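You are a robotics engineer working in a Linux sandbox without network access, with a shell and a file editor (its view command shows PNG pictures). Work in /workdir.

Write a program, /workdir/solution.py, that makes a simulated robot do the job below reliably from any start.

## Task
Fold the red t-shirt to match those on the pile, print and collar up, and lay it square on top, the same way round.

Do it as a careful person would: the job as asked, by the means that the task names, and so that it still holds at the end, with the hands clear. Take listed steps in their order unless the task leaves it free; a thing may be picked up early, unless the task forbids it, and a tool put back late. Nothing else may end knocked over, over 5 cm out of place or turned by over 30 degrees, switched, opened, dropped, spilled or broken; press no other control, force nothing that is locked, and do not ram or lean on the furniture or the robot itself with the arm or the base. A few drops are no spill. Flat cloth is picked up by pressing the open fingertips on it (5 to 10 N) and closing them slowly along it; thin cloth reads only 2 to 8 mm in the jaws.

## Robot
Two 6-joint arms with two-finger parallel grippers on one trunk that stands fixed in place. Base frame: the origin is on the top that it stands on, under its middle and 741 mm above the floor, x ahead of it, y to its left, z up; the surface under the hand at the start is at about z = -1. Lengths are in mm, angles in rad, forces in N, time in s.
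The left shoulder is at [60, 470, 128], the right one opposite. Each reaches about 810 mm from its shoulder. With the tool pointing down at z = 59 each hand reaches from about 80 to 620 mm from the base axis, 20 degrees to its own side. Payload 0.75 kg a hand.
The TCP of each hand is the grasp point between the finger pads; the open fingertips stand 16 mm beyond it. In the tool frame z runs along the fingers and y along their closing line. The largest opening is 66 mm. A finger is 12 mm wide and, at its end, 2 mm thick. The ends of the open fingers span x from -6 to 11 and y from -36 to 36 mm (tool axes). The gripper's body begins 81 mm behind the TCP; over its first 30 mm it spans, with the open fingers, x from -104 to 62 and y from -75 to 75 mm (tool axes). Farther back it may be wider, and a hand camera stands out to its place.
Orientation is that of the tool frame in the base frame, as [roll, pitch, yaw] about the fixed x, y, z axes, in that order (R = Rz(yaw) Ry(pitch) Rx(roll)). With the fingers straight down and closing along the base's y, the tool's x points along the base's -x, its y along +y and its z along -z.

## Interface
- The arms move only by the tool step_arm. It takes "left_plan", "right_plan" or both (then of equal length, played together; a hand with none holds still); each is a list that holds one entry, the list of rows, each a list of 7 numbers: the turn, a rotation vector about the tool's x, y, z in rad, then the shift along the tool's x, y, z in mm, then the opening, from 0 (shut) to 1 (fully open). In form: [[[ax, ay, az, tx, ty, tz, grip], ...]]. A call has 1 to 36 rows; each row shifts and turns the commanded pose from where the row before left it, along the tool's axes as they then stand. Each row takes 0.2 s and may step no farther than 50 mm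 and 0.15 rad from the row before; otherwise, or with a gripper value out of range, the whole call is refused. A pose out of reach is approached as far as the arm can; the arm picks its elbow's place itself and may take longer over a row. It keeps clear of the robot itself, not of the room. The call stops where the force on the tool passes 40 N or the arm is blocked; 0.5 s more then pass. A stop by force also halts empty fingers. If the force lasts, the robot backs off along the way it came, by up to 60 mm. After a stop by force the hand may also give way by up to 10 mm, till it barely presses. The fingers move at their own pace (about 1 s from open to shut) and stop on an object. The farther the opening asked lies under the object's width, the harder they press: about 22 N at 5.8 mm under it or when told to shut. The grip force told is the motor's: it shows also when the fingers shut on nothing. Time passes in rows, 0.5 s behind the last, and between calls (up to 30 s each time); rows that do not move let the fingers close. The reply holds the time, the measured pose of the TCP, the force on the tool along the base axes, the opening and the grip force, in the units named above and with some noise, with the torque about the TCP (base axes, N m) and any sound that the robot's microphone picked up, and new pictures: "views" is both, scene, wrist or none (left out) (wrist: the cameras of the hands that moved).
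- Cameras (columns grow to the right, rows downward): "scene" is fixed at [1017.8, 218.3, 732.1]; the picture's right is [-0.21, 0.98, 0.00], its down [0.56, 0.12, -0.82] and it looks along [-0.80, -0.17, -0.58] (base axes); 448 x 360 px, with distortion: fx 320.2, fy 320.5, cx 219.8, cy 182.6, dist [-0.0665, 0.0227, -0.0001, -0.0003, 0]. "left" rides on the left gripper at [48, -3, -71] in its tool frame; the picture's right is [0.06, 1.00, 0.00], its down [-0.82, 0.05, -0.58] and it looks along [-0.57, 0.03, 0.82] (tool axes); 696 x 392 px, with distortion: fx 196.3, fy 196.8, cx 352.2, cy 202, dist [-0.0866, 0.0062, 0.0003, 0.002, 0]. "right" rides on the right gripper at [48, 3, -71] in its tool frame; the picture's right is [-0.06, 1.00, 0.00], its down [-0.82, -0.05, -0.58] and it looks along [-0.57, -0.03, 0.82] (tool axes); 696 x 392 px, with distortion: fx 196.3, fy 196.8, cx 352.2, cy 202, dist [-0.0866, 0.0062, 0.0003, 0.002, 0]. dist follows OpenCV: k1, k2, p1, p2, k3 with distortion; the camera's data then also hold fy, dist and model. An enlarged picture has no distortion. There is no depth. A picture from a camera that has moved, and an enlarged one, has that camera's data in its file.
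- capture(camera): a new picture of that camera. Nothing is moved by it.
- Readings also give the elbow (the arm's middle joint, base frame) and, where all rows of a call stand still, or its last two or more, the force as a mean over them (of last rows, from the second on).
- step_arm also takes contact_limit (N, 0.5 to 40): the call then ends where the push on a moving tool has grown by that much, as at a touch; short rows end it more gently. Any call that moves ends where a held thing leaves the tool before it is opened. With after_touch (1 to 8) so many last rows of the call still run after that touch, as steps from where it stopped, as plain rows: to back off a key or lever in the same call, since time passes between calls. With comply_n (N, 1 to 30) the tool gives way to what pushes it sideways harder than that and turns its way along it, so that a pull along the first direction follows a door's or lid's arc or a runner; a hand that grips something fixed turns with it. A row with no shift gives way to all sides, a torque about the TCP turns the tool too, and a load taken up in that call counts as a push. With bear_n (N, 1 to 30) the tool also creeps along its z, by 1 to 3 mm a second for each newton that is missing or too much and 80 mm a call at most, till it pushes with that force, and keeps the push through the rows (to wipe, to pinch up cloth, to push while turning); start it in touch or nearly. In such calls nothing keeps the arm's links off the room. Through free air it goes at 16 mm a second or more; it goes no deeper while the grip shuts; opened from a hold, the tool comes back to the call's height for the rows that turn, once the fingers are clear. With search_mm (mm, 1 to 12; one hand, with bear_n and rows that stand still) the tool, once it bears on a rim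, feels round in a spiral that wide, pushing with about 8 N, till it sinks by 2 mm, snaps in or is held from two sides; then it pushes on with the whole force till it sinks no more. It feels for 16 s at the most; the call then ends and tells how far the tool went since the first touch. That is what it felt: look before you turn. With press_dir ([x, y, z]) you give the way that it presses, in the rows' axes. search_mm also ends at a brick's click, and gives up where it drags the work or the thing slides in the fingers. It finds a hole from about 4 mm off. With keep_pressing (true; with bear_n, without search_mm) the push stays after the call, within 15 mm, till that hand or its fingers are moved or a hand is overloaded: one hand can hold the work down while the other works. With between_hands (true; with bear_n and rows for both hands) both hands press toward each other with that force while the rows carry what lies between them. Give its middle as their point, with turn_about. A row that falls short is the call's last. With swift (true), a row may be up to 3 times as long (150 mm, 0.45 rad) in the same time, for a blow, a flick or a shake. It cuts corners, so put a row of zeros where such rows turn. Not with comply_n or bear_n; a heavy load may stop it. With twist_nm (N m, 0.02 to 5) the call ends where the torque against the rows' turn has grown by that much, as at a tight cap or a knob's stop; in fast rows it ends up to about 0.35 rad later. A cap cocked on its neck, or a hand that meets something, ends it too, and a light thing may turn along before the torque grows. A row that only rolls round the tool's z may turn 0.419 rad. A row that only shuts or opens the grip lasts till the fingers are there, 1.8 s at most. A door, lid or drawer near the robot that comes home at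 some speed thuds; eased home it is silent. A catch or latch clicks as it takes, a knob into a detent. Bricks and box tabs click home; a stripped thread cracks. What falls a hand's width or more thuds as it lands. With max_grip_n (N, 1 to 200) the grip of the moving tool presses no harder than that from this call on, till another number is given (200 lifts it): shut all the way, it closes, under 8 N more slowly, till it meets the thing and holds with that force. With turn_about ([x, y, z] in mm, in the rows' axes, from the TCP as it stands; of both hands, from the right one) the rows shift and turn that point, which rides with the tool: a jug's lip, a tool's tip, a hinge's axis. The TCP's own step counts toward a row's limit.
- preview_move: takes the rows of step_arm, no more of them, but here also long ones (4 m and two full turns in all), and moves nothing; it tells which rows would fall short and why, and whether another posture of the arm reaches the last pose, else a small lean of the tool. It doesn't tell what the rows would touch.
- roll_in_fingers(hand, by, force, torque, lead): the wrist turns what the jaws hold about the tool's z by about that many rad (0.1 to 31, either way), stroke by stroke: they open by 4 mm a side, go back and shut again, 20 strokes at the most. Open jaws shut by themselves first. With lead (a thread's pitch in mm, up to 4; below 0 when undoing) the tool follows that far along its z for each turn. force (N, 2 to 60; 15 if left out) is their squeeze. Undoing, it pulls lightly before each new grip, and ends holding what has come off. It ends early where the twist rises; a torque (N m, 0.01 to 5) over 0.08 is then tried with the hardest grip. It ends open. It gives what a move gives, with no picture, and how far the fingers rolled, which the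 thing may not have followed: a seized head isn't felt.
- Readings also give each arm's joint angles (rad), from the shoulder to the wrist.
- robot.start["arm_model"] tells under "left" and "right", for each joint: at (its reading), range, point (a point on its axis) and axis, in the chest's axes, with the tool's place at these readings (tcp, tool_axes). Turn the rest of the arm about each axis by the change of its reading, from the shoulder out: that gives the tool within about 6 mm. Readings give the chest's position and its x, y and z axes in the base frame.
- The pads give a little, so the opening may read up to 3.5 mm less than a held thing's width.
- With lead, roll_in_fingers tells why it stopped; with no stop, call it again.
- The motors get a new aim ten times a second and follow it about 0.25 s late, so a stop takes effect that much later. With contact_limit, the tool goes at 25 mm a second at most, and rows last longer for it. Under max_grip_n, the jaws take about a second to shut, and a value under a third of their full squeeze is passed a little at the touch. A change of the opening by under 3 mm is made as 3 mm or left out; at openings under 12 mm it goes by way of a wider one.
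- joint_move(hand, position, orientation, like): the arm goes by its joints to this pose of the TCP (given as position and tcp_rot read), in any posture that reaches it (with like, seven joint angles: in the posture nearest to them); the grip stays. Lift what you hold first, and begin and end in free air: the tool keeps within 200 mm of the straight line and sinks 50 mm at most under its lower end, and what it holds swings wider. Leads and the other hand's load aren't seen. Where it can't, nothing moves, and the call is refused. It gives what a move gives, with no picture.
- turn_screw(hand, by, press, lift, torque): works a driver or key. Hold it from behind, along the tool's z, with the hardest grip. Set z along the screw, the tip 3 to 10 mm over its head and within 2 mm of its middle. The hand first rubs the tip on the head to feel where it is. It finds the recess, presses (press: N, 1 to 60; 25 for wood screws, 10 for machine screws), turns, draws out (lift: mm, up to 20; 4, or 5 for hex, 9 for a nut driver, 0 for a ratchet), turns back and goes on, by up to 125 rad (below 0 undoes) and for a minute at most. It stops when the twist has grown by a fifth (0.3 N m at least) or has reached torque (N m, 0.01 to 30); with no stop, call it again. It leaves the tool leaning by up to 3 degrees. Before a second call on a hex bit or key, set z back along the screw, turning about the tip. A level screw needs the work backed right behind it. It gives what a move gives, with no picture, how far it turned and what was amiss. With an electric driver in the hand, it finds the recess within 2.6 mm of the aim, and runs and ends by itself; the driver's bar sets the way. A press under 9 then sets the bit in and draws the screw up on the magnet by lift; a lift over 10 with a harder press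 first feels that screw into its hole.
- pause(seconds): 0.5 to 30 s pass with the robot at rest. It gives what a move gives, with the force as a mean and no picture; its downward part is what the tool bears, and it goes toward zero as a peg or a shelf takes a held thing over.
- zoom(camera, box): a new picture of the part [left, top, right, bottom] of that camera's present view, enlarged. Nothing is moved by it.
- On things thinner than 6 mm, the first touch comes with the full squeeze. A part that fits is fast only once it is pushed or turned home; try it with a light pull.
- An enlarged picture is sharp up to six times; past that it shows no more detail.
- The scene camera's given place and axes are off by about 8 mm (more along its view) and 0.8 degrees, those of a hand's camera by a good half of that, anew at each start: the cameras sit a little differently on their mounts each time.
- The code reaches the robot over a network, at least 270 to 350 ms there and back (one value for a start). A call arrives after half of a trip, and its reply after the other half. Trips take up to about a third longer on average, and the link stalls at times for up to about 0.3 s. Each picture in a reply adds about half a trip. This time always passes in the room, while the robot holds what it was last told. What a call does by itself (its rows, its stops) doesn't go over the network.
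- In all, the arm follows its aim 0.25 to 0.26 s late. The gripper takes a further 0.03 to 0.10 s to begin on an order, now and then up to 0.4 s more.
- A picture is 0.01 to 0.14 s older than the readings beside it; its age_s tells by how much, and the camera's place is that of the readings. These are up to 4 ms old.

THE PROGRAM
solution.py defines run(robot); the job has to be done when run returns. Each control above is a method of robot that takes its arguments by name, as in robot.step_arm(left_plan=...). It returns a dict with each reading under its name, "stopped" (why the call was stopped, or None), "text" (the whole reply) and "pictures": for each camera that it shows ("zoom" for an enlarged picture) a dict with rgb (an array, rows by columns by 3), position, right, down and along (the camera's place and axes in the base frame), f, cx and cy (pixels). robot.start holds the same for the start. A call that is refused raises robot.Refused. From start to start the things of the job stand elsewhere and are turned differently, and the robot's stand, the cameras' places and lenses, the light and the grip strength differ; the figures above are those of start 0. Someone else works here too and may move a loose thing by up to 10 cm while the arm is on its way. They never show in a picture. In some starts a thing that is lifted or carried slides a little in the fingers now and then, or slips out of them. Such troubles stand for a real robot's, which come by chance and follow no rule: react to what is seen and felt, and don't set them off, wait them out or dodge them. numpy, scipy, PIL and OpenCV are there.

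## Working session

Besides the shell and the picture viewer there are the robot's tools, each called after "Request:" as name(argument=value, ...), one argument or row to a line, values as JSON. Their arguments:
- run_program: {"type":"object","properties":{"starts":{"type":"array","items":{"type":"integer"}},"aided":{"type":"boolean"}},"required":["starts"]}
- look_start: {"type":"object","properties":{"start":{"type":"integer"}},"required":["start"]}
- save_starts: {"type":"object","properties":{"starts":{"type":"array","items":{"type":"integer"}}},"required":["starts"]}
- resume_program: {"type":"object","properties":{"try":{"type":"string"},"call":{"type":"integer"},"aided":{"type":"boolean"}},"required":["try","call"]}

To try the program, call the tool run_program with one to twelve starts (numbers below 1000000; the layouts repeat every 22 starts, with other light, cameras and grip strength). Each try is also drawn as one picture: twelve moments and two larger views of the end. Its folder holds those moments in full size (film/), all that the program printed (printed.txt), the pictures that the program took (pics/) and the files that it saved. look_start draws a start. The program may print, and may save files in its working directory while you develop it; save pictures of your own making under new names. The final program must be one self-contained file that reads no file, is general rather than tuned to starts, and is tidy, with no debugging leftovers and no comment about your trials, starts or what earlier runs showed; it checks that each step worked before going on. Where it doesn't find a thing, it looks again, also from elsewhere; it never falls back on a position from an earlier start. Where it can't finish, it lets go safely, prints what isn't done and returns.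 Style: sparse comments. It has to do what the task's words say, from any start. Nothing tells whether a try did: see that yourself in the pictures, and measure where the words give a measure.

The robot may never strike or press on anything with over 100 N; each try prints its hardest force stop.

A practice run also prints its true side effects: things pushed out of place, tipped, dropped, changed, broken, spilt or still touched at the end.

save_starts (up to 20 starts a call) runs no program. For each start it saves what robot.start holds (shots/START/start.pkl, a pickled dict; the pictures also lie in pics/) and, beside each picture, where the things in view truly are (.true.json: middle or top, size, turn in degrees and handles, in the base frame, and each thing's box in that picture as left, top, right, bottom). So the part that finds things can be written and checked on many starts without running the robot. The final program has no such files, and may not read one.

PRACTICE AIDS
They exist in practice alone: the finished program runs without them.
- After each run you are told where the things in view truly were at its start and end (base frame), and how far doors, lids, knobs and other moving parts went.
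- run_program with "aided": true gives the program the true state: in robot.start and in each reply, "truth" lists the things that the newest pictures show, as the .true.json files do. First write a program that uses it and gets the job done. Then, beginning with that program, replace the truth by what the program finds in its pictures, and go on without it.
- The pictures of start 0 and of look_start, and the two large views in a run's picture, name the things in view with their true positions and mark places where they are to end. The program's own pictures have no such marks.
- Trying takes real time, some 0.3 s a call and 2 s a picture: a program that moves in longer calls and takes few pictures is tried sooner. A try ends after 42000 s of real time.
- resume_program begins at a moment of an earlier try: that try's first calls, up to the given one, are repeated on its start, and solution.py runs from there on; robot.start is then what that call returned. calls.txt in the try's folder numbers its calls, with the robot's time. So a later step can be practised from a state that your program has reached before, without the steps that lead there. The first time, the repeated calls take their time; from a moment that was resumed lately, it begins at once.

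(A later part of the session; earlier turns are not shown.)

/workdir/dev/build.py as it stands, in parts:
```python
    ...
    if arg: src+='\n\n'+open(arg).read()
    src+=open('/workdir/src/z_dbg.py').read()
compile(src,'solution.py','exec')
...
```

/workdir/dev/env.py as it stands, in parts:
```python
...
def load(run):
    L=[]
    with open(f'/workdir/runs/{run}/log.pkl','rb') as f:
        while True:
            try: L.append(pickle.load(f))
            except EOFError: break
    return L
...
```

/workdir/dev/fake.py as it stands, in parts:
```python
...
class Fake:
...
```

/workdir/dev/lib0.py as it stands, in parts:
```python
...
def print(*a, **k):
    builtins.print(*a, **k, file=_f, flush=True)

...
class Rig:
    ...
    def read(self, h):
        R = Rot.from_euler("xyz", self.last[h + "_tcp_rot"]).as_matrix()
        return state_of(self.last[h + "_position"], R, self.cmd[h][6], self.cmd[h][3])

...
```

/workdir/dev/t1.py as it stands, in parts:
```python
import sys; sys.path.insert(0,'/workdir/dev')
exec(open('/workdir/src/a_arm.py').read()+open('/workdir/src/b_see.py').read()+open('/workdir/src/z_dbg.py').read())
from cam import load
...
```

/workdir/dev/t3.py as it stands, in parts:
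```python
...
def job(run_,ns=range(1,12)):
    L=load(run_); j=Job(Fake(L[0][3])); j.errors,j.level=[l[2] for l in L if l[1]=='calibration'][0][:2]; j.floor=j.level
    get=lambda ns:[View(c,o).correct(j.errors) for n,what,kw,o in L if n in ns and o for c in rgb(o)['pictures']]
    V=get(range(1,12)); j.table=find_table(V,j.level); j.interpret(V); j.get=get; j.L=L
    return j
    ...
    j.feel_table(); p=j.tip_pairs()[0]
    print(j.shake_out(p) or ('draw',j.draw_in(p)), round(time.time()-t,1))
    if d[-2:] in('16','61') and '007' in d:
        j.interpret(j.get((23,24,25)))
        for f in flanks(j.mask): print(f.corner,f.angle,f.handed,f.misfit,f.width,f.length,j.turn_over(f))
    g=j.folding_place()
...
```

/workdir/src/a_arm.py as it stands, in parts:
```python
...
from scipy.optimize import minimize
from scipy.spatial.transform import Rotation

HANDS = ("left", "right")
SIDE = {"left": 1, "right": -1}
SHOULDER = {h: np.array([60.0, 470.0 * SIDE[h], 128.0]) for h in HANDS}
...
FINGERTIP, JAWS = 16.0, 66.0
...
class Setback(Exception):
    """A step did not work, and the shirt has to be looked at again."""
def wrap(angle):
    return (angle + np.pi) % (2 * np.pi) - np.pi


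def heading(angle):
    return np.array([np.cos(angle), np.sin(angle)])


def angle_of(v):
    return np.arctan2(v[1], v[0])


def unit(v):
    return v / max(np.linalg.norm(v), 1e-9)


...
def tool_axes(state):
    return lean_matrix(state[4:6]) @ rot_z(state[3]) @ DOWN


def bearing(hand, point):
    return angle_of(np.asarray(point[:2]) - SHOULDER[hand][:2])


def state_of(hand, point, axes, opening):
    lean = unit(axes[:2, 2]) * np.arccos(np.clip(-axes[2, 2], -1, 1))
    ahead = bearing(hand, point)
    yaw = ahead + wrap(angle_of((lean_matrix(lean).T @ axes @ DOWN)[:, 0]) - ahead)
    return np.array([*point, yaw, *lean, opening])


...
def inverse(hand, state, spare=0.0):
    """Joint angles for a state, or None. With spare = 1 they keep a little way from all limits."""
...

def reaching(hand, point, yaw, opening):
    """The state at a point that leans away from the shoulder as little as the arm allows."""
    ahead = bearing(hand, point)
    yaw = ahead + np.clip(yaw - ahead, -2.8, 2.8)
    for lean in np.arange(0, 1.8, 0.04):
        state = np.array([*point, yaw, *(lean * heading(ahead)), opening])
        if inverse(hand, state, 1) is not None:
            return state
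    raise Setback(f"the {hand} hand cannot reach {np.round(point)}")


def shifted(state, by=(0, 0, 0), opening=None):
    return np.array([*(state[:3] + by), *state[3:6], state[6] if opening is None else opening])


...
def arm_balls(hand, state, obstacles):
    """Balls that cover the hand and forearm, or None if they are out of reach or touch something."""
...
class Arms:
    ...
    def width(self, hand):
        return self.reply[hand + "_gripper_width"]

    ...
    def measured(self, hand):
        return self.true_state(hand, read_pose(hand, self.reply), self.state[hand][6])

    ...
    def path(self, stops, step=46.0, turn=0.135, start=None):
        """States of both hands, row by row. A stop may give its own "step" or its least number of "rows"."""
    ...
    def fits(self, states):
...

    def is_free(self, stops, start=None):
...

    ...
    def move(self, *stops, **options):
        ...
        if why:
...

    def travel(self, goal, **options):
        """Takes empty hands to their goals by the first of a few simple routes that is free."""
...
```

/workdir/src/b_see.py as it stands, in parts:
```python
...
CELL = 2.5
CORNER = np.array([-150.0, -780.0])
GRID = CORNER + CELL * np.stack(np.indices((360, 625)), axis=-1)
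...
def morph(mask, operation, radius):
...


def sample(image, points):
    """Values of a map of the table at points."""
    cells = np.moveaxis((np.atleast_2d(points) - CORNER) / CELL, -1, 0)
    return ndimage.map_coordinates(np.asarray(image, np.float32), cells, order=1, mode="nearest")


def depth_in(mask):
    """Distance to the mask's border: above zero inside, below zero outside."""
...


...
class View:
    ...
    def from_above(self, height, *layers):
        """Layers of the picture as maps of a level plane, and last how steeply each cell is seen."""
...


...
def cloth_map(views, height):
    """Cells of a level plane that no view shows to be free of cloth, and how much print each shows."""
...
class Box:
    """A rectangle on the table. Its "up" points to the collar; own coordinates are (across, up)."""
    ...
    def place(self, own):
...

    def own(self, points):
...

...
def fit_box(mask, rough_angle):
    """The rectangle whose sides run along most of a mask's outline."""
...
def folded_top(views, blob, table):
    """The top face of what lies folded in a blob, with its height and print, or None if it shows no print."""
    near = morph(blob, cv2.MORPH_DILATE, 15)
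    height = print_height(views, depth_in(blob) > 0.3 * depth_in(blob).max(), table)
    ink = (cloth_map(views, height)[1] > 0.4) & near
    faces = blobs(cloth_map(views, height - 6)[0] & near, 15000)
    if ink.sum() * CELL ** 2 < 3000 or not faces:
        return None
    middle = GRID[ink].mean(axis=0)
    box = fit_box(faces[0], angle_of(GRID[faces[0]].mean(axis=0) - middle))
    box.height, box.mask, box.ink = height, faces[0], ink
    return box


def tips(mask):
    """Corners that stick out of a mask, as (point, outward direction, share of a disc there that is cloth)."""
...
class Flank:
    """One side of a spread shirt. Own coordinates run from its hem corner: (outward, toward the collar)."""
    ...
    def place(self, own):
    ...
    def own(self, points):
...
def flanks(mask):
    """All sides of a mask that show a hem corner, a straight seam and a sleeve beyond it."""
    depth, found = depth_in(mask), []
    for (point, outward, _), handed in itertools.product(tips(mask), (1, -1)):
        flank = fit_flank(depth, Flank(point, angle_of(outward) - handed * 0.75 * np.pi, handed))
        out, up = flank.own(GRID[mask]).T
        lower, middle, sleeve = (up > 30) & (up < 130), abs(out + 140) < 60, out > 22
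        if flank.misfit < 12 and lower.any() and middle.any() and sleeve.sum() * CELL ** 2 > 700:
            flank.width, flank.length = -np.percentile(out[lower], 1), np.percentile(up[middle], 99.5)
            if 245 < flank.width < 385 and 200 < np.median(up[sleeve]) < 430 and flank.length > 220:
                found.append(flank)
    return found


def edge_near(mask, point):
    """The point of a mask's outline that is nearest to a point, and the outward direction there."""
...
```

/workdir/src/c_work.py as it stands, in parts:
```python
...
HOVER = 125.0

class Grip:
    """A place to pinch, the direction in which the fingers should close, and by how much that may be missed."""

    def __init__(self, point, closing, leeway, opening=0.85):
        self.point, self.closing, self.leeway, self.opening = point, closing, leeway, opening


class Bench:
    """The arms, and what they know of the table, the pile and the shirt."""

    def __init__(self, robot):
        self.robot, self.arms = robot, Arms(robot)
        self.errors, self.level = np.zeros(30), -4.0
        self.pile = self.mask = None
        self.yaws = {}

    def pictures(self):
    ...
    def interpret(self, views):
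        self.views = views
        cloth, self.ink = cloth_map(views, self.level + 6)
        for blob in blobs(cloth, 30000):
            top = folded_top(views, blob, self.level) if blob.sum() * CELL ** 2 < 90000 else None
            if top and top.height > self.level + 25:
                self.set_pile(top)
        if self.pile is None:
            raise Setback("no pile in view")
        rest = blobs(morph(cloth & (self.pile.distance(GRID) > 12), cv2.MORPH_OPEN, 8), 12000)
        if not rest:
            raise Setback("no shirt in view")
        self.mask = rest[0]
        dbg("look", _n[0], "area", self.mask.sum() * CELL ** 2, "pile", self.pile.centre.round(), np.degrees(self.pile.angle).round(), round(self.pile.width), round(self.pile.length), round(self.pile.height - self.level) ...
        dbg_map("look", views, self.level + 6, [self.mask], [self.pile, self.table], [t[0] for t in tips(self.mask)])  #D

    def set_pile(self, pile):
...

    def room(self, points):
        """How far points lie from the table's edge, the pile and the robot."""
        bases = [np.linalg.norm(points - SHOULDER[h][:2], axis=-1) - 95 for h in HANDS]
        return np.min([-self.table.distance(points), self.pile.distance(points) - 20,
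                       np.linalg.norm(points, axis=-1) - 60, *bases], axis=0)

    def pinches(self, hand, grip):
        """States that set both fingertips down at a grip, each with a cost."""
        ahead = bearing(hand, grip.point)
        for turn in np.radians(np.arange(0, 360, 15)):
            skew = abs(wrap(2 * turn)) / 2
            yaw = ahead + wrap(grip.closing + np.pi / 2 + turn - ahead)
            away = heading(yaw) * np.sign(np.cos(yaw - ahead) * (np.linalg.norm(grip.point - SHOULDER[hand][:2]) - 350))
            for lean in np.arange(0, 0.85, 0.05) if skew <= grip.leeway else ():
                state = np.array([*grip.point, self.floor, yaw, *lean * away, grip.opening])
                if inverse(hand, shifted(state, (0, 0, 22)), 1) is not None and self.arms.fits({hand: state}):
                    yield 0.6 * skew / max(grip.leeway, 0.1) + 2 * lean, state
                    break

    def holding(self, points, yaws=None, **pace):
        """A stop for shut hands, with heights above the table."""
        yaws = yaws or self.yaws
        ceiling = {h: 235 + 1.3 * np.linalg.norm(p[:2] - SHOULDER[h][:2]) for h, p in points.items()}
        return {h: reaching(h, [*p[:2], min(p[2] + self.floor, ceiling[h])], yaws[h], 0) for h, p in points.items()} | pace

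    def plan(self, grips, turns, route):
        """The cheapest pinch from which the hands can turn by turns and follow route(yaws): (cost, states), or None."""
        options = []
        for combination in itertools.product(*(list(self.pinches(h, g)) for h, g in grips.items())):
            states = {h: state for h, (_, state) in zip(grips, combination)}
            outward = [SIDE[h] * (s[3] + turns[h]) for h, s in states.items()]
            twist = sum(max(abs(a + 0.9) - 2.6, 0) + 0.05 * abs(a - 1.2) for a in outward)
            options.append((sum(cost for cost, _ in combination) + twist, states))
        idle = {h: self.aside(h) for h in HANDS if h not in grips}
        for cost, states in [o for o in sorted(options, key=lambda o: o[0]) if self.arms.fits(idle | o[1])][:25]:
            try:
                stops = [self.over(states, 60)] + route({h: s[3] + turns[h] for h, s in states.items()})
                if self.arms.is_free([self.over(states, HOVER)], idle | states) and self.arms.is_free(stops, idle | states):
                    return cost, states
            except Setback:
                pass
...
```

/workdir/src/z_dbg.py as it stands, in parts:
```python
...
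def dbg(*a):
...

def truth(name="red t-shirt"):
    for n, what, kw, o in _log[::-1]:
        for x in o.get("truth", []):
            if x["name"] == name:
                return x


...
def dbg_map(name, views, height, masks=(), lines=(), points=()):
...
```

```bash
cd /workdir && python3 - <<'E'
import re
p='src/a_arm.py'; s=open(p).read()
old=s[s.index('def reaching('):s.index('def shifted(')]
new='''def reaching(hand, point, yaw, opening, lean=(0, 0)):
    """The state at a point that leans as wished, and away from the shoulder only as far as the arm needs."""
    ahead = bearing(hand, point)
    yaw = ahead + np.clip(yaw - ahead, -2.8, 2.8)
    for away in np.arange(0, 1.8, 0.04):
        state = np.array([*point, yaw, *(lean + away * heading(ahead)), opening])
        if inverse(hand, state, 1) is not None:
            return state
    raise Setback(f"the {hand} hand cannot reach {np.round(point)}")


'''
s=s.replace(old,new)
s=s.replace('''def state_of(hand''','''def reach(hand, points):
    return np.linalg.norm(np.asarray(points)[..., :2] - SHOULDER[hand][:2], axis=-1)


def state_of(hand''')
open(p,'w').write(s)

p='src/c_work.py'; s=open(p).read()
old=s[s.index('class Grip:'):s.index('class Bench:')]
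new='''class Grip:
    """A place to pinch and the direction in which the fingers close, which may be missed by leeway.

    The finger on that side is set lower by tilt, and the hand turns by turn once it holds the cloth.
    """

    def __init__(self, point, closing, leeway, opening, tilt=0.0, turn=0.0):
        self.point, self.closing, self.leeway = point, closing, leeway
        self.opening, self.tilt, self.turn = opening, tilt, turn


'''
s=s.replace(old,new)
s=s[:s.index('    def room(self')]+'''    def room(self, points):
        """How far points lie from the table's edge, the pile and the robot."""
        return np.min([-self.table.distance(points), self.pile.distance(points) - 20,
                       np.linalg.norm(points, axis=-1) - 60, *(reach(h, points) - 95 for h in HANDS)], axis=0)

    def pinches(self, hand, grip):
        """States that set both fingertips down at a grip, each with a cost."""
        ahead = bearing(hand, grip.point)
        for turn in np.radians(np.arange(0, 360, 15)):
            skew = wrap(2 * turn) / 2
            yaw = ahead + wrap(grip.closing + np.pi / 2 + turn - ahead)
            away = heading(yaw) * np.sign(np.cos(yaw - ahead) * (reach(hand, grip.point) - 350))
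            for lean in np.arange(0, 0.85, 0.05) if abs(skew) <= grip.leeway else ():
                tilt = lean * away - grip.tilt * heading(grip.closing + skew)
                state = np.array([*grip.point, self.floor, yaw, *tilt, grip.opening])
                if inverse(hand, shifted(state, (0, 0, 22)), 1) is not None and self.arms.fits({hand: state}):
                    yield 0.6 * abs(skew) / max(grip.leeway, 0.1) + 2 * lean, state
                    break

    def holding(self, points, yaws, lean=(0, 0), **pace):
        """A stop for shut hands, with heights above the table."""
        return {h: reaching(h, [*p[:2], min(p[2] + self.floor, 235 + 1.3 * reach(h, p))], yaws[h], 0, lean)
                for h, p in points.items()} | pace

    def plan(self, grips, *legs, dearest=4.0):
        """The cheapest pinch from which the hands can follow the stops that the legs give for their yaws, or None."""
        options = []
        for combination in itertools.product(*(list(self.pinches(h, g)) for h, g in grips.items())):
            states = {h: state for h, (_, state) in zip(grips, combination)}
            outward = [SIDE[h] * (s[3] + grips[h].turn) for h, s in states.items()]
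            twist = sum(max(abs(a + 0.9) - 2.6, 0) + 0.05 * abs(a - 1.2) for a in outward)
            options.append((sum(cost for cost, _ in combination) + twist, states))
        idle = {h: self.aside(h) for h in HANDS if h not in grips}
        why = []  #D
        for cost, states in [o for o in sorted(options, key=lambda o: o[0]) if o[0] < dearest and self.arms.fits(idle | o[1])][:25]:
            yaws = {h: s[3] + grips[h].turn for h, s in states.items()}
            try:
                stops = [self.over(states, 25)] + [stop for leg in legs for stop in leg(yaws)]
                if self.arms.is_free([self.over(states, HOVER)], idle | states) and self.arms.is_free(stops, idle | states):
                    dbg("plan", round(cost, 2), len(why), {h: s.round(2).tolist() for h, s in states.items()})  #D
                    return states
                why.append(dbg_why(self.arms, stops, idle | states))  #D
            except Setback as e:  #D
                why.append(str(e))  #D
            except Setback:
                pass
        dbg("no plan", len(options), why[:3])  #D
        return None

    @staticmethod
    def aside(hand):
        return reaching(hand, [260, 480 * SIDE[hand], 290], 0, 1)

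    @staticmethod
    def over(states, height, opening=None):
        return {h: reaching(h, s[:3] + (0, 0, height), s[3], s[6] if opening is None else opening, s[4:6] * (height < 50))
                for h, s in states.items()}

    def check_unmoved(self, views):
        """Neither the shirt nor the pile may be missing where they were last seen."""
        for name, mask, height in (("shirt", self.mask, self.level + 6), ("pile", self.pile.mask, self.pile.height - 6)):
            maps = [v.from_above(height, v.wood & v.clear) for v in views]
            bare = np.any([(wood > 0.9) & (steep > 0.5) for wood, steep in maps], axis=0)
            dbg("unmoved", name, area(bare & (depth_in(mask) > 14)))  #D
            if area(bare & (depth_in(mask) > 14)) > 600:
                raise Setback(f"the {name} has been moved")

    def pinch(self, states, grips):
        arms = self.arms
        arms.travel({h: self.aside(h) for h in HANDS} | self.over(states, HOVER), views="both")
        dbg_map("hover", self.pictures(), self.level + 6, [self.mask], [s[:2] + np.outer([-1, 1], 33 * s[6] * heading(s[3] + np.pi / 2)) for s in states.values()])  #D
        self.check_unmoved(self.pictures())
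        above = {h: shifted(s, (0, 0, np.sin(grips[h].tilt) * s[6] * JAWS / 2 + 14)) for h, s in states.items()}
        arms.move(self.over(states, 45), above | {"step": 16})
        down = {}
        for h, s in above.items():
            lag = arms.state[h] - arms.measured(h)
            down[h] = shifted(s, (*0.7 * lag[:2].clip(-8, 8), -17 - 7 * (reach(h, s) / 600) ** 2))
        self.yaws = {h: s[3] + grips[h].turn for h, s in states.items()}
        self.carry(down | {"rows": 6}, {h: shifted(s, opening=0) for h, s in down.items()}, self.over(states, 25, 0))

    def carry(self, *stops, **options):
        options["views"] = "both"  #D
        self.arms.move(*stops, **options)
        for h in self.yaws:
            if self.arms.width(h) < 0.6:
                raise Setback(f"the {h} hand holds no cloth")

    def let_go(self):
        """Opens the fingers and draws them out along their length."""
        opened = {h: shifted(self.arms.state[h], opening=0.45) for h in self.yaws}
        self.yaws = {}
        out = {h: reaching(h, s[:3] - 40 * tool_axes(s)[:, 2], s[3], s[6], s[4:6]) for h, s in opened.items()}
        self.arms.move(opened, out | {"step": 20}, self.over(out, HOVER - 40))
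'''
s=s.replace("blob.sum() * CELL ** 2","area(blob)").replace("self.mask.sum() * CELL ** 2","area(self.mask)")
open(p,'w').write(s)

p='src/b_see.py'; s=open(p).read()
s=s.replace('''def sample(image''','''def area(mask):
    return mask.sum() * CELL ** 2


def sample(image''')
s=s.replace("ink.sum() * CELL ** 2","area(ink)").replace("sleeve.sum() * CELL ** 2","area(sleeve)")
open(p,'w').write(s)

p='src/z_dbg.py'; s=open(p).read()
s=s.replace('''def truth(''','''def dbg_why(arms, stops, start):
    for i, stop in enumerate(stops):
        for row in arms.path([stop], start=start):
            if not arms.fits(row):
                bad = [h + (" ik" if inverse(h, row[h]) is None else " hit") for h in HANDS if arm_balls(h, row[h], arms.obstacles) is None]
                return f"stop {i} {bad or 'each other'} " + str({h: row[h].round(1).tolist()[:6] for h in HANDS})
        start = row
    return "hover"


def truth(''')
open(p,'w').write(s)
E
cat > src/d_job.py <<'E'
# ---------------------------------------------------------------- the steps of the job

BODY_WIDTH, BODY_LENGTH, SLEEVE_REACH = 345.0, 465.0, 90.0
BITE, BITE_OPENING = 32.0, 0.65


def edge_grip(point, outward, leeway=0.55, tilt=0.06):
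    """One finger comes down beside the edge, and the other a bite inside it."""
    return Grip(point - outward * (BITE - BITE_OPENING * JAWS / 2), angle_of(outward), leeway, BITE_OPENING, tilt)


def tip_grip(tip, turn):
    return Grip(tip[0] - 20 * tip[1], angle_of(tip[1]) + np.pi / 2, 0.8, 0.9, turn=turn)


class Job(Bench):
    @property
    def hands(self):
        """The hand on the pile's side, which takes the hem, and the other one."""
        return HANDS if self.pile.centre[1] > 0 else HANDS[::-1]

    def handle(self, grips, *legs, **limits):
        """Pinches, carries the cloth along the legs and lets go. Returns False where the arms cannot do that."""
        states = self.plan(grips, *legs, **limits)
        if states:
            self.pinch(states, grips)
            for leg in legs:
                self.carry(*leg(self.yaws))
            self.let_go()
        return bool(states)

    def tip_pairs(self):
        """Pairs of tips for the left and right hand. Sleeves and hem corners lie far apart and away from the print."""
        ink = sum(cloth_map(self.views, self.level + z)[1] for z in (10, 25, 40)) * morph(self.mask, cv2.MORPH_DILATE, 10)
        near_print = cv2.GaussianBlur(ink, (0, 0), 45 / CELL)
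        near_print /= near_print.max() + 1e-3

        def merit(pair):
            left, right = pair
            apart = left[0] - right[0]
            return (np.linalg.norm(apart) + 20 * unit(apart)[1] - 300 * (left[2] + right[2])
                    - 200 * sample(near_print, [left[0], right[0]]).sum())

        pairs = [p for p in itertools.permutations(tips(self.mask), 2) if unit(p[0][0] - p[1][0])[1] > -0.3]
        dbg("pairs", [(round(merit(p)), p[0][0].round().tolist(), p[1][0].round().tolist()) for p in sorted(pairs, key=merit, reverse=True)[:3]])  #D
        return [dict(zip(HANDS, p)) for p in sorted(pairs, key=merit, reverse=True)]

    def lane(self):
        """The middle of a free lane beside the pile, and how far out the shirt may be laid in it."""
        toward_pile = SIDE[self.hands[0]]
        border = np.array([[190, 190], [260, 190], [330, 190], [400, 230], [470, 250]]) * [1, toward_pile]
        y = next((y for y in toward_pile * np.arange(-220, -330, -10) if self.pile.distance(border + [0, y]).min() > 25),
                 -330 * toward_pile)
        far = next((x for x in range(500, 380, -5) if self.table.distance(np.array([[x, y - 200], [x, y + 200]])).max() < -35), 380)
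        return y, far

    def shake_out(self, pair):
        """Lifts the shirt by two tips, one after the other so that it falls open, and lays it down."""
        y, far = self.lane()
        grips = {h: tip_grip(tip, wrap(SIDE[h] * np.pi / 2 - angle_of(tip[1]))) for h, tip in pair.items()}
        span = np.linalg.norm(grips["left"].point - grips["right"].point)
        wide = max(span, 420)

        def line(x, z, length, yaws, tilt=0.0):
            offset = length / 2 * np.array([0, np.cos(tilt), -SIDE[self.hands[0]] * np.sin(tilt)])
            return self.holding({h: (x, y, z) + SIDE[h] * offset for h in HANDS}, yaws)

        def lift(yaws):
            return [line(330, 200, span, yaws), line(330, 370, wide, yaws, 1.0), line(300, 470, wide, yaws)]

        def lay(yaws):
            return [line(x, z, wide, yaws) for x, z in ((170, 400), (170, 310), (far - 15, 45), (far, 12))]

        dbg("shake_out", y, far)  #D
        return self.handle(grips, lift, lay, dearest=1.5)

    def draw_in(self, tip):
        """Draws the shirt by a tip to where both hands reach it."""
        spots = GRID[::4, ::4].reshape(-1, 2)
        goal = spots[np.argmin(np.linalg.norm(spots - [290, 0], axis=1) + 5 * np.maximum(50 - self.room(spots), 0))]
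        hand = min(HANDS, key=lambda h: reach(h, tip[0]))
        turn = np.clip(wrap(angle_of(goal - GRID[self.mask].mean(axis=0)) - angle_of(tip[1])), -1, 1)
        dbg("draw_in", tip[0], goal)  #D
        return self.handle({hand: tip_grip(tip, turn)},
                           lambda yaws: [self.holding({hand: (*goal, z)}, yaws, step=35) for z in (35, 10)])

    def folding_place(self):
        """Where the far side of the shirt should lie for folding: hem toward the pile, all of it within reach."""
        hem_hand, sleeve_hand = self.hands
        side = SIDE[hem_hand]
        flap = (BODY_WIDTH - self.pile.width) / 2
        cuff = [-BODY_WIDTH - SLEEVE_REACH, 320]
        border = np.r_[np.linspace([-flap, 0], [-BODY_WIDTH, 0], 8), [[-flap, BODY_LENGTH], [-BODY_WIDTH, BODY_LENGTH - 40], cuff]]
        reaches = [(hem_hand, [-BITE, 20], 0, 660), (sleeve_hand, cuff, 205, 580), (sleeve_hand, [-flap - 30, 10], 0, 620)]
        corners = GRID[::2, ::2].reshape(-1, 2)
        corners = corners[(corners[:, 0] > 400) & (abs(corners[:, 1]) < 250)]
        options = []
        for turn in np.radians(np.arange(-20, 21, 4)):
            frame = Flank([0, 0], turn - side * np.pi / 2, side)
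            cost = 3 * np.maximum(15 - self.room(corners[:, None] + frame.place(border)).min(axis=1), 0) + 60 * abs(turn)
            cost += np.maximum(175 - (corners + frame.place([-BODY_WIDTH, 20]))[:, 0], 0) ** 2 / 30
            cost += 0.05 * np.linalg.norm(corners - [520, 100 * side], axis=1)
            for hand, point, least, most in reaches:
                distance = reach(hand, corners + frame.place(point))
                cost += (distance - distance.clip(least, most)) ** 2 / 40
            options.append((cost.min(), Flank(corners[cost.argmin()], frame.angle, side)))
        return min(options, key=lambda o: o[0])[1]

    def turn_over(self, flank, fold):
        """Lifts the shirt by one side, lays it across in front of the robot and, with fold, folds that side in."""
        hem_hand, sleeve_hand = self.hands
        goal = self.folding_place()
        doubled = flank.length < 0.8 * BODY_LENGTH
        out, up = flank.own(GRID[self.mask]).T
        cut = up[(abs(out - 30) < 8) & (up > 150)]
        grips = {hem_hand: edge_grip(edge_near(self.mask, flank.place([0, 24]))[0], flank.out),
                 sleeve_hand: edge_grip(*edge_near(self.mask, flank.place([30, cut.min() if doubled else cut.max()])))}
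        grips[hem_hand].turn = turn = wrap(goal.angle - flank.angle)
        grips[sleeve_hand].turn = turn + wrap(angle_of(flank.out) - grips[sleeve_hand].closing) + doubled * flank.handed * np.pi
        held = {hem_hand: np.array([-BITE, 24]), sleeve_hand: np.array([8, 360])}
        start = -BODY_WIDTH - SLEEVE_REACH
        aside = next((a for a in range(0, 160, 10) if reach(sleeve_hand, goal.place([start, 360 - a])) > 210), 160)

        def hanging(outs, z, yaws, along=0.0):
            return self.holding({h: (*goal.place([out, p[1] - along]), z + p[0]) for out, (h, p) in zip(outs, held.items())}, yaws)

        def lift(yaws):
            span = max(np.linalg.norm(grips["left"].point - grips["right"].point), 240)
            return [self.holding({h: (*g.point, 220) for h, g in grips.items()}, {h: yaws[h] - g.turn for h, g in grips.items()}),
                    self.holding({hem_hand: (*goal.place([-220, 30]), 400), sleeve_hand: (*goal.place([-220, 30 + span]), 400)},
                                 {h: yaws[h] - (g.turn - turn) / 2 for h, g in grips.items()}),
                    hanging([-240, -240], 480, yaws, aside)]

        def lay(yaws):
            return [hanging([start + 40, start], 465, yaws, aside), hanging([start + 40, start], 425, yaws, aside),
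                    hanging([-BODY_WIDTH - 10] * 2, BODY_WIDTH - 10, yaws), hanging([-110, -90], 130, yaws),
                    self.holding({h: (*goal.place(p), 30) for h, p in held.items()}, yaws, step=30)]

        def finish(yaws):
            if fold:
                return self.arc(goal, held, dict.fromkeys(HANDS, (self.pile.width - BODY_WIDTH) / 2), yaws)
            return [self.holding({h: (*goal.place(p + [10, 0]), 12) for h, p in held.items()}, yaws)]

        dbg("turn_over", fold, goal.corner, np.degrees(goal.angle).round(), aside, {h: round(g.turn, 2) for h, g in grips.items()})  #D
        return self.handle(grips, lift, lay, finish)

    def arc(self, flank, held, creases, yaws):
        """Stops that swing held points of a flank over a crease that runs along it."""
        stops = []
        for angle in np.radians([50, 90, 130, 160, 180]):
            points = {h: (*flank.place([creases[h] + (p[0] - creases[h]) * np.cos(angle), p[1]]),
                          18 + 0.7 * (p[0] - creases[h]) * np.sin(angle)) for h, p in held.items()}
            stops.append(self.holding(points, yaws, 0.16 * angle * flank.out, step=30))
        return stops

    def fold_side(self, flank):
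        """Folds the second side in by its hem corner and cuff, so that the shirt is as wide as the pile."""
        hem_hand, sleeve_hand = self.hands
        out, up = flank.own(GRID[self.mask]).T
        cuff = np.array([out.max(), up[out > out.max() - 20].mean()])
        edges = {hem_hand: flank.own(edge_near(self.mask, flank.place([0, 24]))[0]), sleeve_hand: cuff}
        grips = {h: edge_grip(flank.place(p), flank.out) for h, p in edges.items()}
        rungs = np.arange(30, flank.length - 50, 10)
        slope, far = theilslopes([out[abs(up - r) < 5].min() for r in rungs], rungs, method="joint")[:2]
        creases = {h: far + slope * p[1] + self.pile.width + 3 for h, p in edges.items()}
        dbg("fold_side", edges, creases)  #D
        return self.handle(grips, lambda yaws: self.arc(flank, {h: p - [BITE, 0] for h, p in edges.items()}, creases, yaws))

    def fold_in_half(self, strip):
        """Lifts the hem, which draws the shirt within reach, and lays it on the collar."""
        hem_hand, sleeve_hand = self.hands
        inner = -np.sign(strip.across[0])
        across = {hem_hand: inner * (strip.width / 2 - 28), sleeve_hand: -inner * (strip.width / 2 - 28)}
        grips = {h: edge_grip(edge_near(self.mask, strip.place([a, -strip.length / 2]))[0], -strip.up, 0.8, 0.1)
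                 for h, a in across.items()}
        collar = np.percentile(strip.own(GRID[self.mask])[:, 1], 99.5)
        radius = (collar + strip.length / 2) / 2 - BITE
        fold_edge = np.linspace([-strip.width / 2, 0], [strip.width / 2, 0], 7)
        draw = next((d for d in range(0, 220, 5) if reach(hem_hand, strip.place([across[hem_hand], collar - BITE - d])) < 665
                     or self.pile.distance(strip.place(fold_edge - [0, d])).min() < 50), 220)

        def at(up, z, yaws, **options):
            return self.holding({h: (*strip.place([a, up]), z) for h, a in across.items()}, yaws, **options)

        def lift(yaws):
            return [at(BITE - strip.length / 2 - draw + 0.45 * radius, 0.95 * radius, yaws, step=30)]

        def lay(yaws, end=collar - draw):
            return [at(end - BITE - radius * back, z, yaws, lean=-lean * strip.up, step=35) for back, z, lean in (
                (1, radius, 0), (0.4, 0.65 * radius, 0), (0.1, 0.3 * radius, 0), (0, 28, 0))]

        dbg("fold_in_half", strip.centre, strip.angle, strip.width, strip.length, collar, draw)  #D
        states = self.plan(grips, lift, lay)
        if not states:
            return False
        self.pinch(states, grips)
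        self.carry(*lift(self.yaws), views="both")
        seen = strip.own(GRID[cloth_map(self.pictures(), self.level + 8)[0]])
        seen = seen[(abs(seen[:, 0]) < strip.width / 2) & (abs(seen[:, 1] - collar + draw) < 90), 1]
        end = np.percentile(seen, 98) if len(seen) > 500 else collar - draw
        dbg("collar end", collar - draw, end)  #D
        dbg_map("drawn", self.pictures(), self.level + 8, [cloth_map(self.pictures(), self.level + 8)[0]], [strip.place([[-120, end], [120, end]])])  #D
        self.carry(*lay(self.yaws, end))
        self.let_go()
        return True

    def stack(self, packet):
        """Lifts the folded shirt by its fold, and lays it on the pile collar first, which turns the print up."""
        hand, pile = self.hands[0], self.pile
        grip = Grip(packet.place([0, 16 - packet.length / 2]), packet.angle + np.pi, 0.1, 1.0, 0.2, wrap(pile.angle - packet.angle - np.pi))
        top, hang = pile.height - self.level, packet.length - 25

        def lift(yaws):
            level = {hand: yaws[hand] - grip.turn}
            return [self.holding({hand: (*packet.place([0, up]), z)}, level, step=30)
                    for up, z in ((-50, 130), (30, hang + top + 40))]

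        def over_pile(back, z, yaws, **options):
            return self.holding({hand: (*pile.place([0, packet.length / 2 - back]), top + z)}, yaws, **options)

        def swing(yaws):
            return [over_pile(-15, hang + 40, yaws, step=25), over_pile(-15, hang + 15, yaws)]

        def lay(yaws):
            return [over_pile(0.3 * hang, 0.72 * hang, yaws, step=20), over_pile(0.8 * hang, 0.33 * hang, yaws, lean=0.3 * pile.up, step=25),
                    over_pile(hang, 18, yaws, lean=0.6 * pile.up, step=20)]

        dbg("stack", packet.centre, packet.angle, packet.width, packet.length, grip.turn)  #D
        return self.handle({hand: grip}, lift, swing, lay)

    def next_step(self):
        """Does what the shirt's present shape calls for, and returns its name."""
        side = SIDE[self.hands[0]]
        ink = GRID[(self.ink > 0.4) & self.mask]
        blank = len(ink) * CELL ** 2 < 600
        box = fit_box(self.mask, -side * np.pi / 2)
        dbg("box", box.centre.round(), np.degrees(box.angle).round(), round(box.width), round(box.length), round(area(self.mask) / box.width / box.length, 2), "ink", len(ink) * CELL ** 2)  #D
        if len(ink) * CELL ** 2 < 2500 and abs(box.width - self.pile.width) < 30 and abs(area(self.mask) / (box.width * box.length) - 1) < 0.08:
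            if abs(box.length - self.pile.length - 8) < 30 and self.stack(box):
                return "stack"
            if abs(box.length - BODY_LENGTH) < 45 and self.fold_in_half(box):
                return "half"
        found = sorted(flanks(self.mask), key=lambda f: np.linalg.norm(f.corner - [200, 0]))
        dbg("flanks", [(f.corner.round().tolist(), round(np.degrees(f.angle)), f.handed, round(f.misfit), round(f.width), round(f.length)) for f in found])  #D
        for flank in found:
            if blank and flank.length > BODY_LENGTH - 40 and flank.width < BODY_WIDTH - 40 and self.fold_side(flank):
                return "side"
        for flank in found:
            doubled = flank.length < 0.8 * BODY_LENGTH
            if self.turn_over(flank, fold=(blank != doubled) == (flank.handed == side)):
                return "turn"
        pair = self.tip_pairs()[0]
        if self.shake_out(pair):
            return "shake"
        if any(self.draw_in(tip) for tip in sorted(pair.values(), key=lambda t: np.linalg.norm(t[0] - [290, 0]))):
            return "draw"
        raise Setback("the shirt is out of reach")
E
sed -i 's/^from scipy.spatial.transform import Rotation/from scipy.spatial.transform import Rotation\nfrom scipy.stats import theilslopes/' src/a_arm.py
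cat > dev/t5.py <<'E'
"""cache perception of logged surveys"""
exec(open('/workdir/dev/t3.py').read().split("if __name__")[0])
C={}
for d in sorted(glob.glob('runs/008_*'))+sorted(glob.glob('runs/007_*')):
    j=job(d[5:])
    C[d.split('start')[1]]=dict(start={k:v for k,v in j.L[0][3].items() if k!='pictures'},level=j.level,table=vars(j.table),pile=vars(j.pile),mask=j.mask,pair=j.tip_pairs()[0])
pickle.dump(C,open('dev/cache.pkl','wb'))
E
python3 dev/t5.py >/dev/null
cat > dev/t6.py <<'E'
"""plan all steps on ideal shapes"""
exec(open('/workdir/dev/env.py').read()); exec(open('/workdir/dev/fake.py').read())
C=pickle.load(open('/workdir/dev/cache.pkl','rb'))
dbg_move=lambda *a:None; dbg_map=lambda *a:None
Job.check_unmoved=lambda *a:None
def box(d):
    b=Box([0,0],0); vars(b).update(d); return b
def poly(P):
    m=np.zeros(GRID.shape[:2],np.uint8); cv2.fillPoly(m,[np.round((np.array(P)-CORNER)/CELL)[:,::-1].astype(np.int32)],1); return m>0
for k,c in C.items():
    if len(sys.argv)>1 and k not in sys.argv[1:]: continue
    print('=====',k,c['pile']['centre'].round()); t=time.time()
    j=Job(Fake(c['start'])); j.level=j.floor=c['level']; j.table=box(c['table']); j.set_pile(box(c['pile'])); j.mask=c['mask']; j.ink=0*j.mask
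    R=[j.shake_out(c['pair'])]
    y,far=j.lane(); side=SIDE[j.hands[0]]; x=far-300
    j.mask=poly([(x,y-172),(x,y+172),(x+205,y+172),(x+295,y+255),(x+310,y+230),(x+310,y-230),(x+295,y-255),(x+205,y-172)])
    F=sorted(flanks(j.mask),key=lambda f:np.linalg.norm(f.corner-[200,0]))
    R.append(j.turn_over(F[0],True))
    g=j.folding_place()
    if side<0:
        j.mask=poly(g.place([[0,0],[0,290],[30,270],[90,330],[0,430],[-110,465],[-235,465],[-345,430],[-435,330],[-375,270],[-345,290],[-345,0]]))
        F=sorted(flanks(j.mask),key=lambda f:np.linalg.norm(f.corner-[200,0])); R.append(j.turn_over(F[0],True))
    j.mask=poly(g.place([[-70,0],[-70,455],[-110,465],[-235,465],[-345,430],[-435,330],[-375,270],[-345,290],[-345,0]]))
    R.append(j.fold_side(flanks(j.mask)[0]))
    j.mask=poly(g.place([[-70,0],[-70,455],[-110,465],[-235,465],[-275,455],[-275,0]]))
    R.append(j.fold_in_half(fit_box(j.mask,-side*np.pi/2)))
    e=g.own(j.arms.state[j.hands[1]][:2])[1]+32
    j.mask=poly(g.place([[-70,e],[-70,e-228],[-275,e-228],[-275,e]]))
    R.append(R[-1] and j.stack(fit_box(j.mask,-side*np.pi/2)))
    print('#####',k,R,j.arms.reply['t'],round(time.time()-t))
E
python3 dev/t6.py 2>&1 | cut -c1-420
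```

```text
===== 110 [289. 250.]
shake_out -220 500
no plan 14 []
turn_over True [520.  50.] -90.0 50 {'left': np.float64(-1.57), 'right': np.float64(0.83)}
plan 0.92 7 {'left': [222.54, -58.09, -3.28, 0.26, 0.02, -0.06, 0.65], 'right': [442.14, -27.84, -3.28, 0.48, 0.07, -0.03, 0.65]}
fold_side {'left': array([ 1.97676265, 23.62144684]), 'right': array([113.91776047, 341.08860565])} {'left': np.float64(-216.10018710220749), 'right': np.float64(-12.575075024142876)}
no plan 0 []
fold_in_half [ 347.5 -182.5] -1.5707963267948966 207.5 467.5 230.0 220
no plan 112 []
##### 110 [False, True, False, False, False] 24.3 1
===== 111 [ 267. -225.]
shake_out 220 500
plan 0.68 0 {'left': [66.36, 320.99, -5.39, -0.61, 0.0, 0.0, 0.9], 'right': [117.48, 142.35, -5.39, 1.45, 0.02, 0.2, 0.9]}
turn_over True [520. -50.] 90.0 50 {'right': np.float64(1.57), 'left': np.float64(-0.83)}
plan 0.92 7 {'right': [222.54, 58.09, -5.39, -0.26, 0.02, 0.06, 0.65], 'left': [442.14, 27.68, -5.39, -0.48, 0.07, 0.03, 0.65]}
turn_over True [520. -50.] 90.0 50 {'right': np.float64(-0.0), 'left': np.float64(0.73)}
plan 0.04 0 {'right': [185.59, -27.45, -5.39, -1.57, 0.06, 0.0, 0.65], 'left': [155.67, 342.92, -5.39, 0.84, 0.04, -0.04, 0.65]}
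fold_side {'right': array([ 2.0333567 , 23.51355279]), 'left': array([113.5363824 , 341.15818396])} {'right': np.float64(-216.81732423564915), 'left': np.float64(-13.479849315859468)}
no plan 0 []
fold_in_half [347.5 182.5] 1.5707963267948966 207.5 467.5 230.0 220
no plan 112 []
##### 111 [True, True, True, False, False, False] 67.4 2
===== 113 [394. 347.]
shake_out -220 500
plan 1.14 0 {'left': [308.84, -174.63, -5.67, 1.76, 0.11, -0.54, 0.9], 'right': [397.17, -340.95, -5.67, -0.47, 0.0, -0.0, 0.9]}
turn_over True [520.  50.] -90.0 50 {'left': np.float64(-1.57), 'right': np.float64(0.83)}
plan 0.92 7 {'left': [222.54, -58.09, -5.67, 0.26, 0.02, -0.06, 0.65], 'right': [442.14, -27.84, -5.67, 0.48, 0.07, -0.03, 0.65]}
fold_side {'left': array([ 1.97676265, 23.62144684]), 'right': array([113.91776047, 341.08860565])} {'left': np.float64(-223.30492912239967), 'right': np.float64(-19.77981704433506)}
no plan 0 []
fold_in_half [ 347.5 -182.5] -1.5707963267948966 207.5 467.5 230.0 220
no plan 112 []
##### 113 [True, True, False, False, False] 44.9 1
===== 114 [318. 112.]
shake_out -260 480
no plan 0 []
turn_over True [525. -35.] -98.0 80 {'left': np.float64(-1.71), 'right': np.float64(0.69)}
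plan 0.55 1 {'left': [202.54, -98.09, -3.57, 0.0, 0.0, -0.06, 0.65], 'right': [422.14, -67.84, -3.57, 0.48, 0.03, -0.05, 0.65]}
fold_side {'left': array([ 1.87022298, 22.52085904]), 'right': array([111.35636924, 341.11314144])} {'left': np.float64(-215.39384160774603), 'right': np.float64(-14.011908052325907)}
no plan 0 []
fold_in_half [ 321.79444594 -241.00556635] -1.710422666954443 206.82313835096852 466.43390903630547 230.27278737456717 200
no plan 0 []
##### 114 [False, True, False, False, False] 25.2 1
===== 116 [192. 261.]
shake_out -220 475
plan 0.14 0 {'left': [290.21, -72.32, -6.09, 1.71, 0.01, -0.05, 0.9], 'right': [378.1, -239.3, -6.09, -0.56, 0.0, -0.0, 0.9]}
turn_over True [520.  50.] -90.0 50 {'left': np.float64(-1.57), 'right': np.float64(0.83)}
plan 0.82 6 {'left': [197.54, -58.09, -6.09, 0.0, 0.0, -0.06, 0.65], 'right': [417.14, -27.84, -6.09, 0.22, 0.01, -0.06, 0.65]}
fold_side {'left': array([ 1.97676265, 23.62144684]), 'right': array([113.91776047, 341.08860565])} {'left': np.float64(-216.18504526021775), 'right': np.float64(-12.65993318215314)}
no plan 0 []
fold_in_half [ 347.5 -182.5] -1.5707963267948966 207.5 467.5 230.0 220
no plan 112 []
##### 116 [True, True, False, False, False] 43.6 1
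===== 117 [355. 222.]
shake_out -220 500
plan 1.44 0 {'left': [366.7, -128.2, -7.36, -1.74, -0.09, -0.54, 0.9], 'right': [361.8, -313.1, -7.36, -1.01, -0.0, 0.0, 0.9]}
turn_over True [520.  50.] -90.0 50 {'left': np.float64(-1.57), 'right': np.float64(0.83)}
plan 0.92 8 {'left': [222.54, -58.09, -7.36, 0.52, 0.03, -0.05, 0.65], 'right': [442.14, -27.84, -7.36, 0.74, 0.08, -0.01, 0.65]}
fold_side {'left': array([ 1.97676265, 23.62144684]), 'right': array([113.91776047, 341.08860565])} {'left': np.float64(-218.92030704413025), 'right': np.float64(-15.395194966065645)}
no plan 0 []
fold_in_half [ 347.5 -182.5] -1.5707963267948966 207.5 467.5 230.0 220
no plan 80 ["stop 1 each other {'left': [272.4, 55.1, 41.2, 0.0, 0.6, -0.1], 'right': [422.6, 55.1, 41.2, 0.3, 0.4, 0.1]}", "stop 1 each other {'left': [272.2, 86.5, 88.3, 0.0, 0.4, -0.1], 'right': [422.8, 86.5, 88.3, 0.5, 0.4, 0.4]}", "stop 1 each other {'left': [272.3, 70.8, 64.7, 0.0, 0.5, -0.1], 'right': [422.7, 70.8, 64.7, 0.8, 0.3, 0.3]}"]
##### 117 [True, True, False, False, False] 44.2 1
===== 119 [ 212. -262.]
shake_out 220 500
plan 0.54 0 {'left': [39.95, 235.23, -3.2, -0.51, 0.0, 0.0, 0.9], 'right': [111.17, 67.16, -3.2, -1.23, -0.0, 0.0, 0.9]}
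turn_over True [520. -50.] 90.0 50 {'right': np.float64(1.57), 'left': np.float64(-0.83)}
plan 0.92 7 {'right': [222.54, 58.09, -3.2, -0.26, 0.02, 0.06, 0.65], 'left': [442.14, 27.68, -3.2, -0.48, 0.07, 0.03, 0.65]}
turn_over True [520. -50.] 90.0 50 {'right': np.float64(-0.0), 'left': np.float64(0.73)}
plan 0.04 0 {'right': [185.59, -27.45, -3.2, -1.57, 0.06, 0.0, 0.65], 'left': [155.67, 342.92, -3.2, 0.84, 0.04, -0.04, 0.65]}
fold_side {'right': array([ 2.0333567 , 23.51355279]), 'left': array([113.5363824 , 341.15818396])} {'right': np.float64(-216.08720885395803), 'left': np.float64(-12.749733934168347)}
no plan 0 []
fold_in_half [347.5 182.5] 1.5707963267948966 207.5 467.5 230.0 220
no plan 112 []
##### 119 [True, True, True, False, False, False] 66.2 2
===== 121 [322. 454.]
shake_out -220 500
plan 0.04 0 {'left': [305.68, 23.32, -4.89, 1.86, 0.0, 0.0, 0.9], 'right': [415.62, -125.08, -4.89, -0.25, 0.0, -0.0, 0.9]}
turn_over True [520.  50.] -90.0 50 {'left': np.float64(-1.57), 'right': np.float64(0.83)}
plan 0.92 7 {'left': [222.54, -58.09, -4.89, 0.26, 0.02, -0.06, 0.65], 'right': [442.14, -27.84, -4.89, 0.48, 0.07, -0.03, 0.65]}
fold_side {'left': array([ 1.97676265, 23.62144684]), 'right': array([113.91776047, 341.08860565])} {'left': np.float64(-216.64079796915954), 'right': np.float64(-13.115685891094927)}
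no plan 0 []
fold_in_half [ 347.5 -182.5] -1.5707963267948966 207.5 467.5 230.0 220
no plan 112 []
##### 121 [True, True, False, False, False] 44.5 1
===== 122 [352. 446.]
shake_out -220 500
plan 0.04 0 {'left': [367.62, 62.64, -1.61, 1.45, 0.0, -0.0, 0.9], 'right': [399.5, -119.8, -1.61, -0.86, -0.0, 0.0, 0.9]}
turn_over True [520.  50.] -90.0 50 {'left': np.float64(-1.57), 'right': np.float64(0.83)}
plan 0.92 7 {'left': [222.54, -58.09, -1.61, 0.26, 0.02, -0.06, 0.65], 'right': [442.14, -27.84, -1.61, 0.48, 0.07, -0.03, 0.65]}
fold_side {'left': array([ 1.97676265, 23.62144684]), 'right': array([113.91776047, 341.08860565])} {'left': np.float64(-212.0248392984368), 'right': np.float64(-8.499727220372193)}
no plan 0 []
fold_in_half [ 347.5 -182.5] -1.5707963267948966 207.5 467.5 230.0 220
no plan 112 []
##### 122 [True, True, False, False, False] 43.2 1
===== 123 [ 199. -198.]
shake_out 220 500
plan 0.44 0 {'left': [125.75, 277.52, -1.38, -0.85, 0.0, 0.0, 0.9], 'right': [163.64, 102.17, -1.38, -1.49, -0.0, 0.05, 0.9]}
turn_over True [545. -35.] 90.0 60 {'right': np.float64(1.57), 'left': np.float64(-0.83)}
plan 0.92 7 {'right': [222.54, 58.09, -1.38, -0.26, 0.02, 0.06, 0.65], 'left': [442.14, 27.68, -1.38, -0.48, 0.07, 0.03, 0.65]}
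turn_over True [545. -35.] 90.0 60 {'right': np.float64(-0.0), 'left': np.float64(0.73)}
plan 0.04 0 {'right': [210.59, -12.45, -1.38, -1.57, 0.06, 0.0, 0.65], 'left': [180.67, 357.92, -1.38, 0.84, 0.04, -0.04, 0.65]}
fold_side {'right': array([ 2.0333567 , 23.51355279]), 'left': array([113.5363824 , 341.15818396])} {'right': np.float64(-219.0599756139167), 'left': np.float64(-15.722500694127007)}
no plan 0 []
fold_in_half [372.5 197.5] 1.5707963267948966 207.5 467.5 230.0 220
no plan 112 []
##### 123 [True, True, True, False, False, False] 66.2 2
===== 128 [295. 276.]
shake_out -220 500
no plan 42 []
turn_over True [520.  50.] -90.0 50 {'left': np.float64(-1.57), 'right': np.float64(0.83)}
plan 0.92 7 {'left': [222.54, -58.09, -4.31, 0.26, 0.02, -0.06, 0.65], 'right': [442.14, -27.84, -4.31, 0.48, 0.07, -0.03, 0.65]}
fold_side {'left': array([ 1.97676265, 23.62144684]), 'right': array([113.91776047, 341.08860565])} {'left': np.float64(-216.46578209583038), 'right': np.float64(-12.940670017765768)}
no plan 0 []
fold_in_half [ 347.5 -182.5] -1.5707963267948966 207.5 467.5 230.0 220
no plan 112 []
##### 128 [False, True, False, False, False] 24.3 1
===== 129 [276. 197.]
shake_out -220 475
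plan 0.94 0 {'left': [266.14, -167.45, -5.63, 1.5, -0.03, -0.45, 0.9], 'right': [318.4, -345.82, -5.63, -0.79, -0.0, 0.0, 0.9]}
turn_over True [560.  30.] -90.0 60 {'left': np.float64(-1.57), 'right': np.float64(0.83)}
plan 0.82 6 {'left': [197.54, -58.09, -5.63, 0.0, 0.0, -0.06, 0.65], 'right': [417.14, -27.84, -5.63, 0.22, 0.01, -0.06, 0.65]}
fold_side {'left': array([ 1.97676265, 23.62144684]), 'right': array([113.91776047, 341.08860565])} {'left': np.float64(-216.88017119706163), 'right': np.float64(-13.355059118996962)}
no plan 0 []
fold_in_half [ 387.5 -202.5] -1.5707963267948966 207.5 467.5 230.0 220
no plan 112 []
##### 129 [True, True, False, False, False] 43.6 1
===== 14 [225. 198.]
shake_out -220 455
plan 0.16 0 {'left': [194.48, -89.49, -7.59, -1.35, 0.0, 0.0, 0.9], 'right': [322.88, -221.11, -7.59, -0.2, 0.0, -0.0, 0.9]}
turn_over True [515.   5.] -94.0 70 {'left': np.float64(-1.64), 'right': np.float64(0.76)}
plan 0.82 6 {'left': [177.54, -58.09, -7.59, 0.0, 0.0, -0.06, 0.65], 'right': [397.14, -27.84, -7.59, 0.22, 0.01, -0.06, 0.65]}
fold_side {'left': array([ 1.32086306, 22.87144587]), 'right': array([119.11172018, 338.25132393])} {'left': np.float64(-220.36614458258703), 'right': np.float64(-12.819969293752138)}
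no plan 0 []
fold_in_half [ 326.54015483 -214.15934485] -1.6406094968746698 206.66097415630114 466.91667369620177 230.5606902073964 215
no plan 0 []
##### 14 [True, True, False, False, False] 44.6 1
===== 16 [351. 289.]
shake_out -220 500
plan 0.94 0 {'left': [401.52, -84.98, -3.69, 1.52, -0.02, -0.45, 0.9], 'right': [466.28, -255.8, -3.69, -0.63, 0.0, -0.0, 0.9]}
turn_over True [520.  50.] -90.0 50 {'left': np.float64(-1.57), 'right': np.float64(0.83)}
plan 0.92 7 {'left': [222.54, -58.09, -3.69, 0.26, 0.02, -0.06, 0.65], 'right': [442.14, -27.84, -3.69, 0.48, 0.07, -0.03, 0.65]}
fold_side {'left': array([ 1.97676265, 23.62144684]), 'right': array([113.91776047, 341.08860565])} {'left': np.float64(-216.69009972513643), 'right': np.float64(-13.164987647071825)}
no plan 0 []
fold_in_half [ 347.5 -182.5] -1.5707963267948966 207.5 467.5 230.0 220
no plan 112 []
##### 16 [True, True, False, False, False] 44.3 1
===== 5 [261. 221.]
shake_out -220 485
plan 0.76 0 {'left': [238.57, -141.56, -2.63, -1.26, 0.09, -0.29, 0.9], 'right': [375.26, -266.76, -2.63, -0.16, 0.0, -0.0, 0.9]}
turn_over True [520.  50.] -90.0 50 {'left': np.float64(-1.57), 'right': np.float64(0.83)}
plan 0.82 7 {'left': [207.54, -58.09, -2.63, 0.52, 0.03, -0.05, 0.65], 'right': [427.14, -27.84, -2.63, 0.74, 0.04, -0.04, 0.65]}
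fold_side {'left': array([ 1.97676265, 23.62144684]), 'right': array([113.91776047, 341.08860565])} {'left': np.float64(-216.61926473632207), 'right': np.float64(-13.094152658257457)}
no plan 0 []
fold_in_half [ 347.5 -182.5] -1.5707963267948966 207.5 467.5 230.0 220
no plan 112 []
##### 5 [True, True, False, False, False] 45.2 1
===== 61 [334. 327.]
shake_out -220 460
plan 0.04 0 {'left': [299.76, -8.44, -2.85, 1.17, 0.0, -0.0, 0.9], 'right': [282.92, -192.45, -2.85, -1.07, -0.0, 0.0, 0.9]}
turn_over True [520.  50.] -90.0 50 {'left': np.float64(-1.57), 'right': np.float64(0.83)}
plan 0.82 6 {'left': [182.54, -58.09, -2.85, 0.0, 0.0, -0.06, 0.65], 'right': [402.14, -27.84, -2.85, 0.22, 0.01, -0.06, 0.65]}
fold_side {'left': array([ 1.97676265, 23.62144684]), 'right': array([113.91776047, 341.08860565])} {'left': np.float64(-215.00943586599496), 'right': np.float64(-11.48432378793035)}
no plan 0 []
fold_in_half [ 347.5 -182.5] -1.5707963267948966 207.5 467.5 230.0 220
no plan 112 []
##### 61 [True, True, False, False, False] 43.0 1
```

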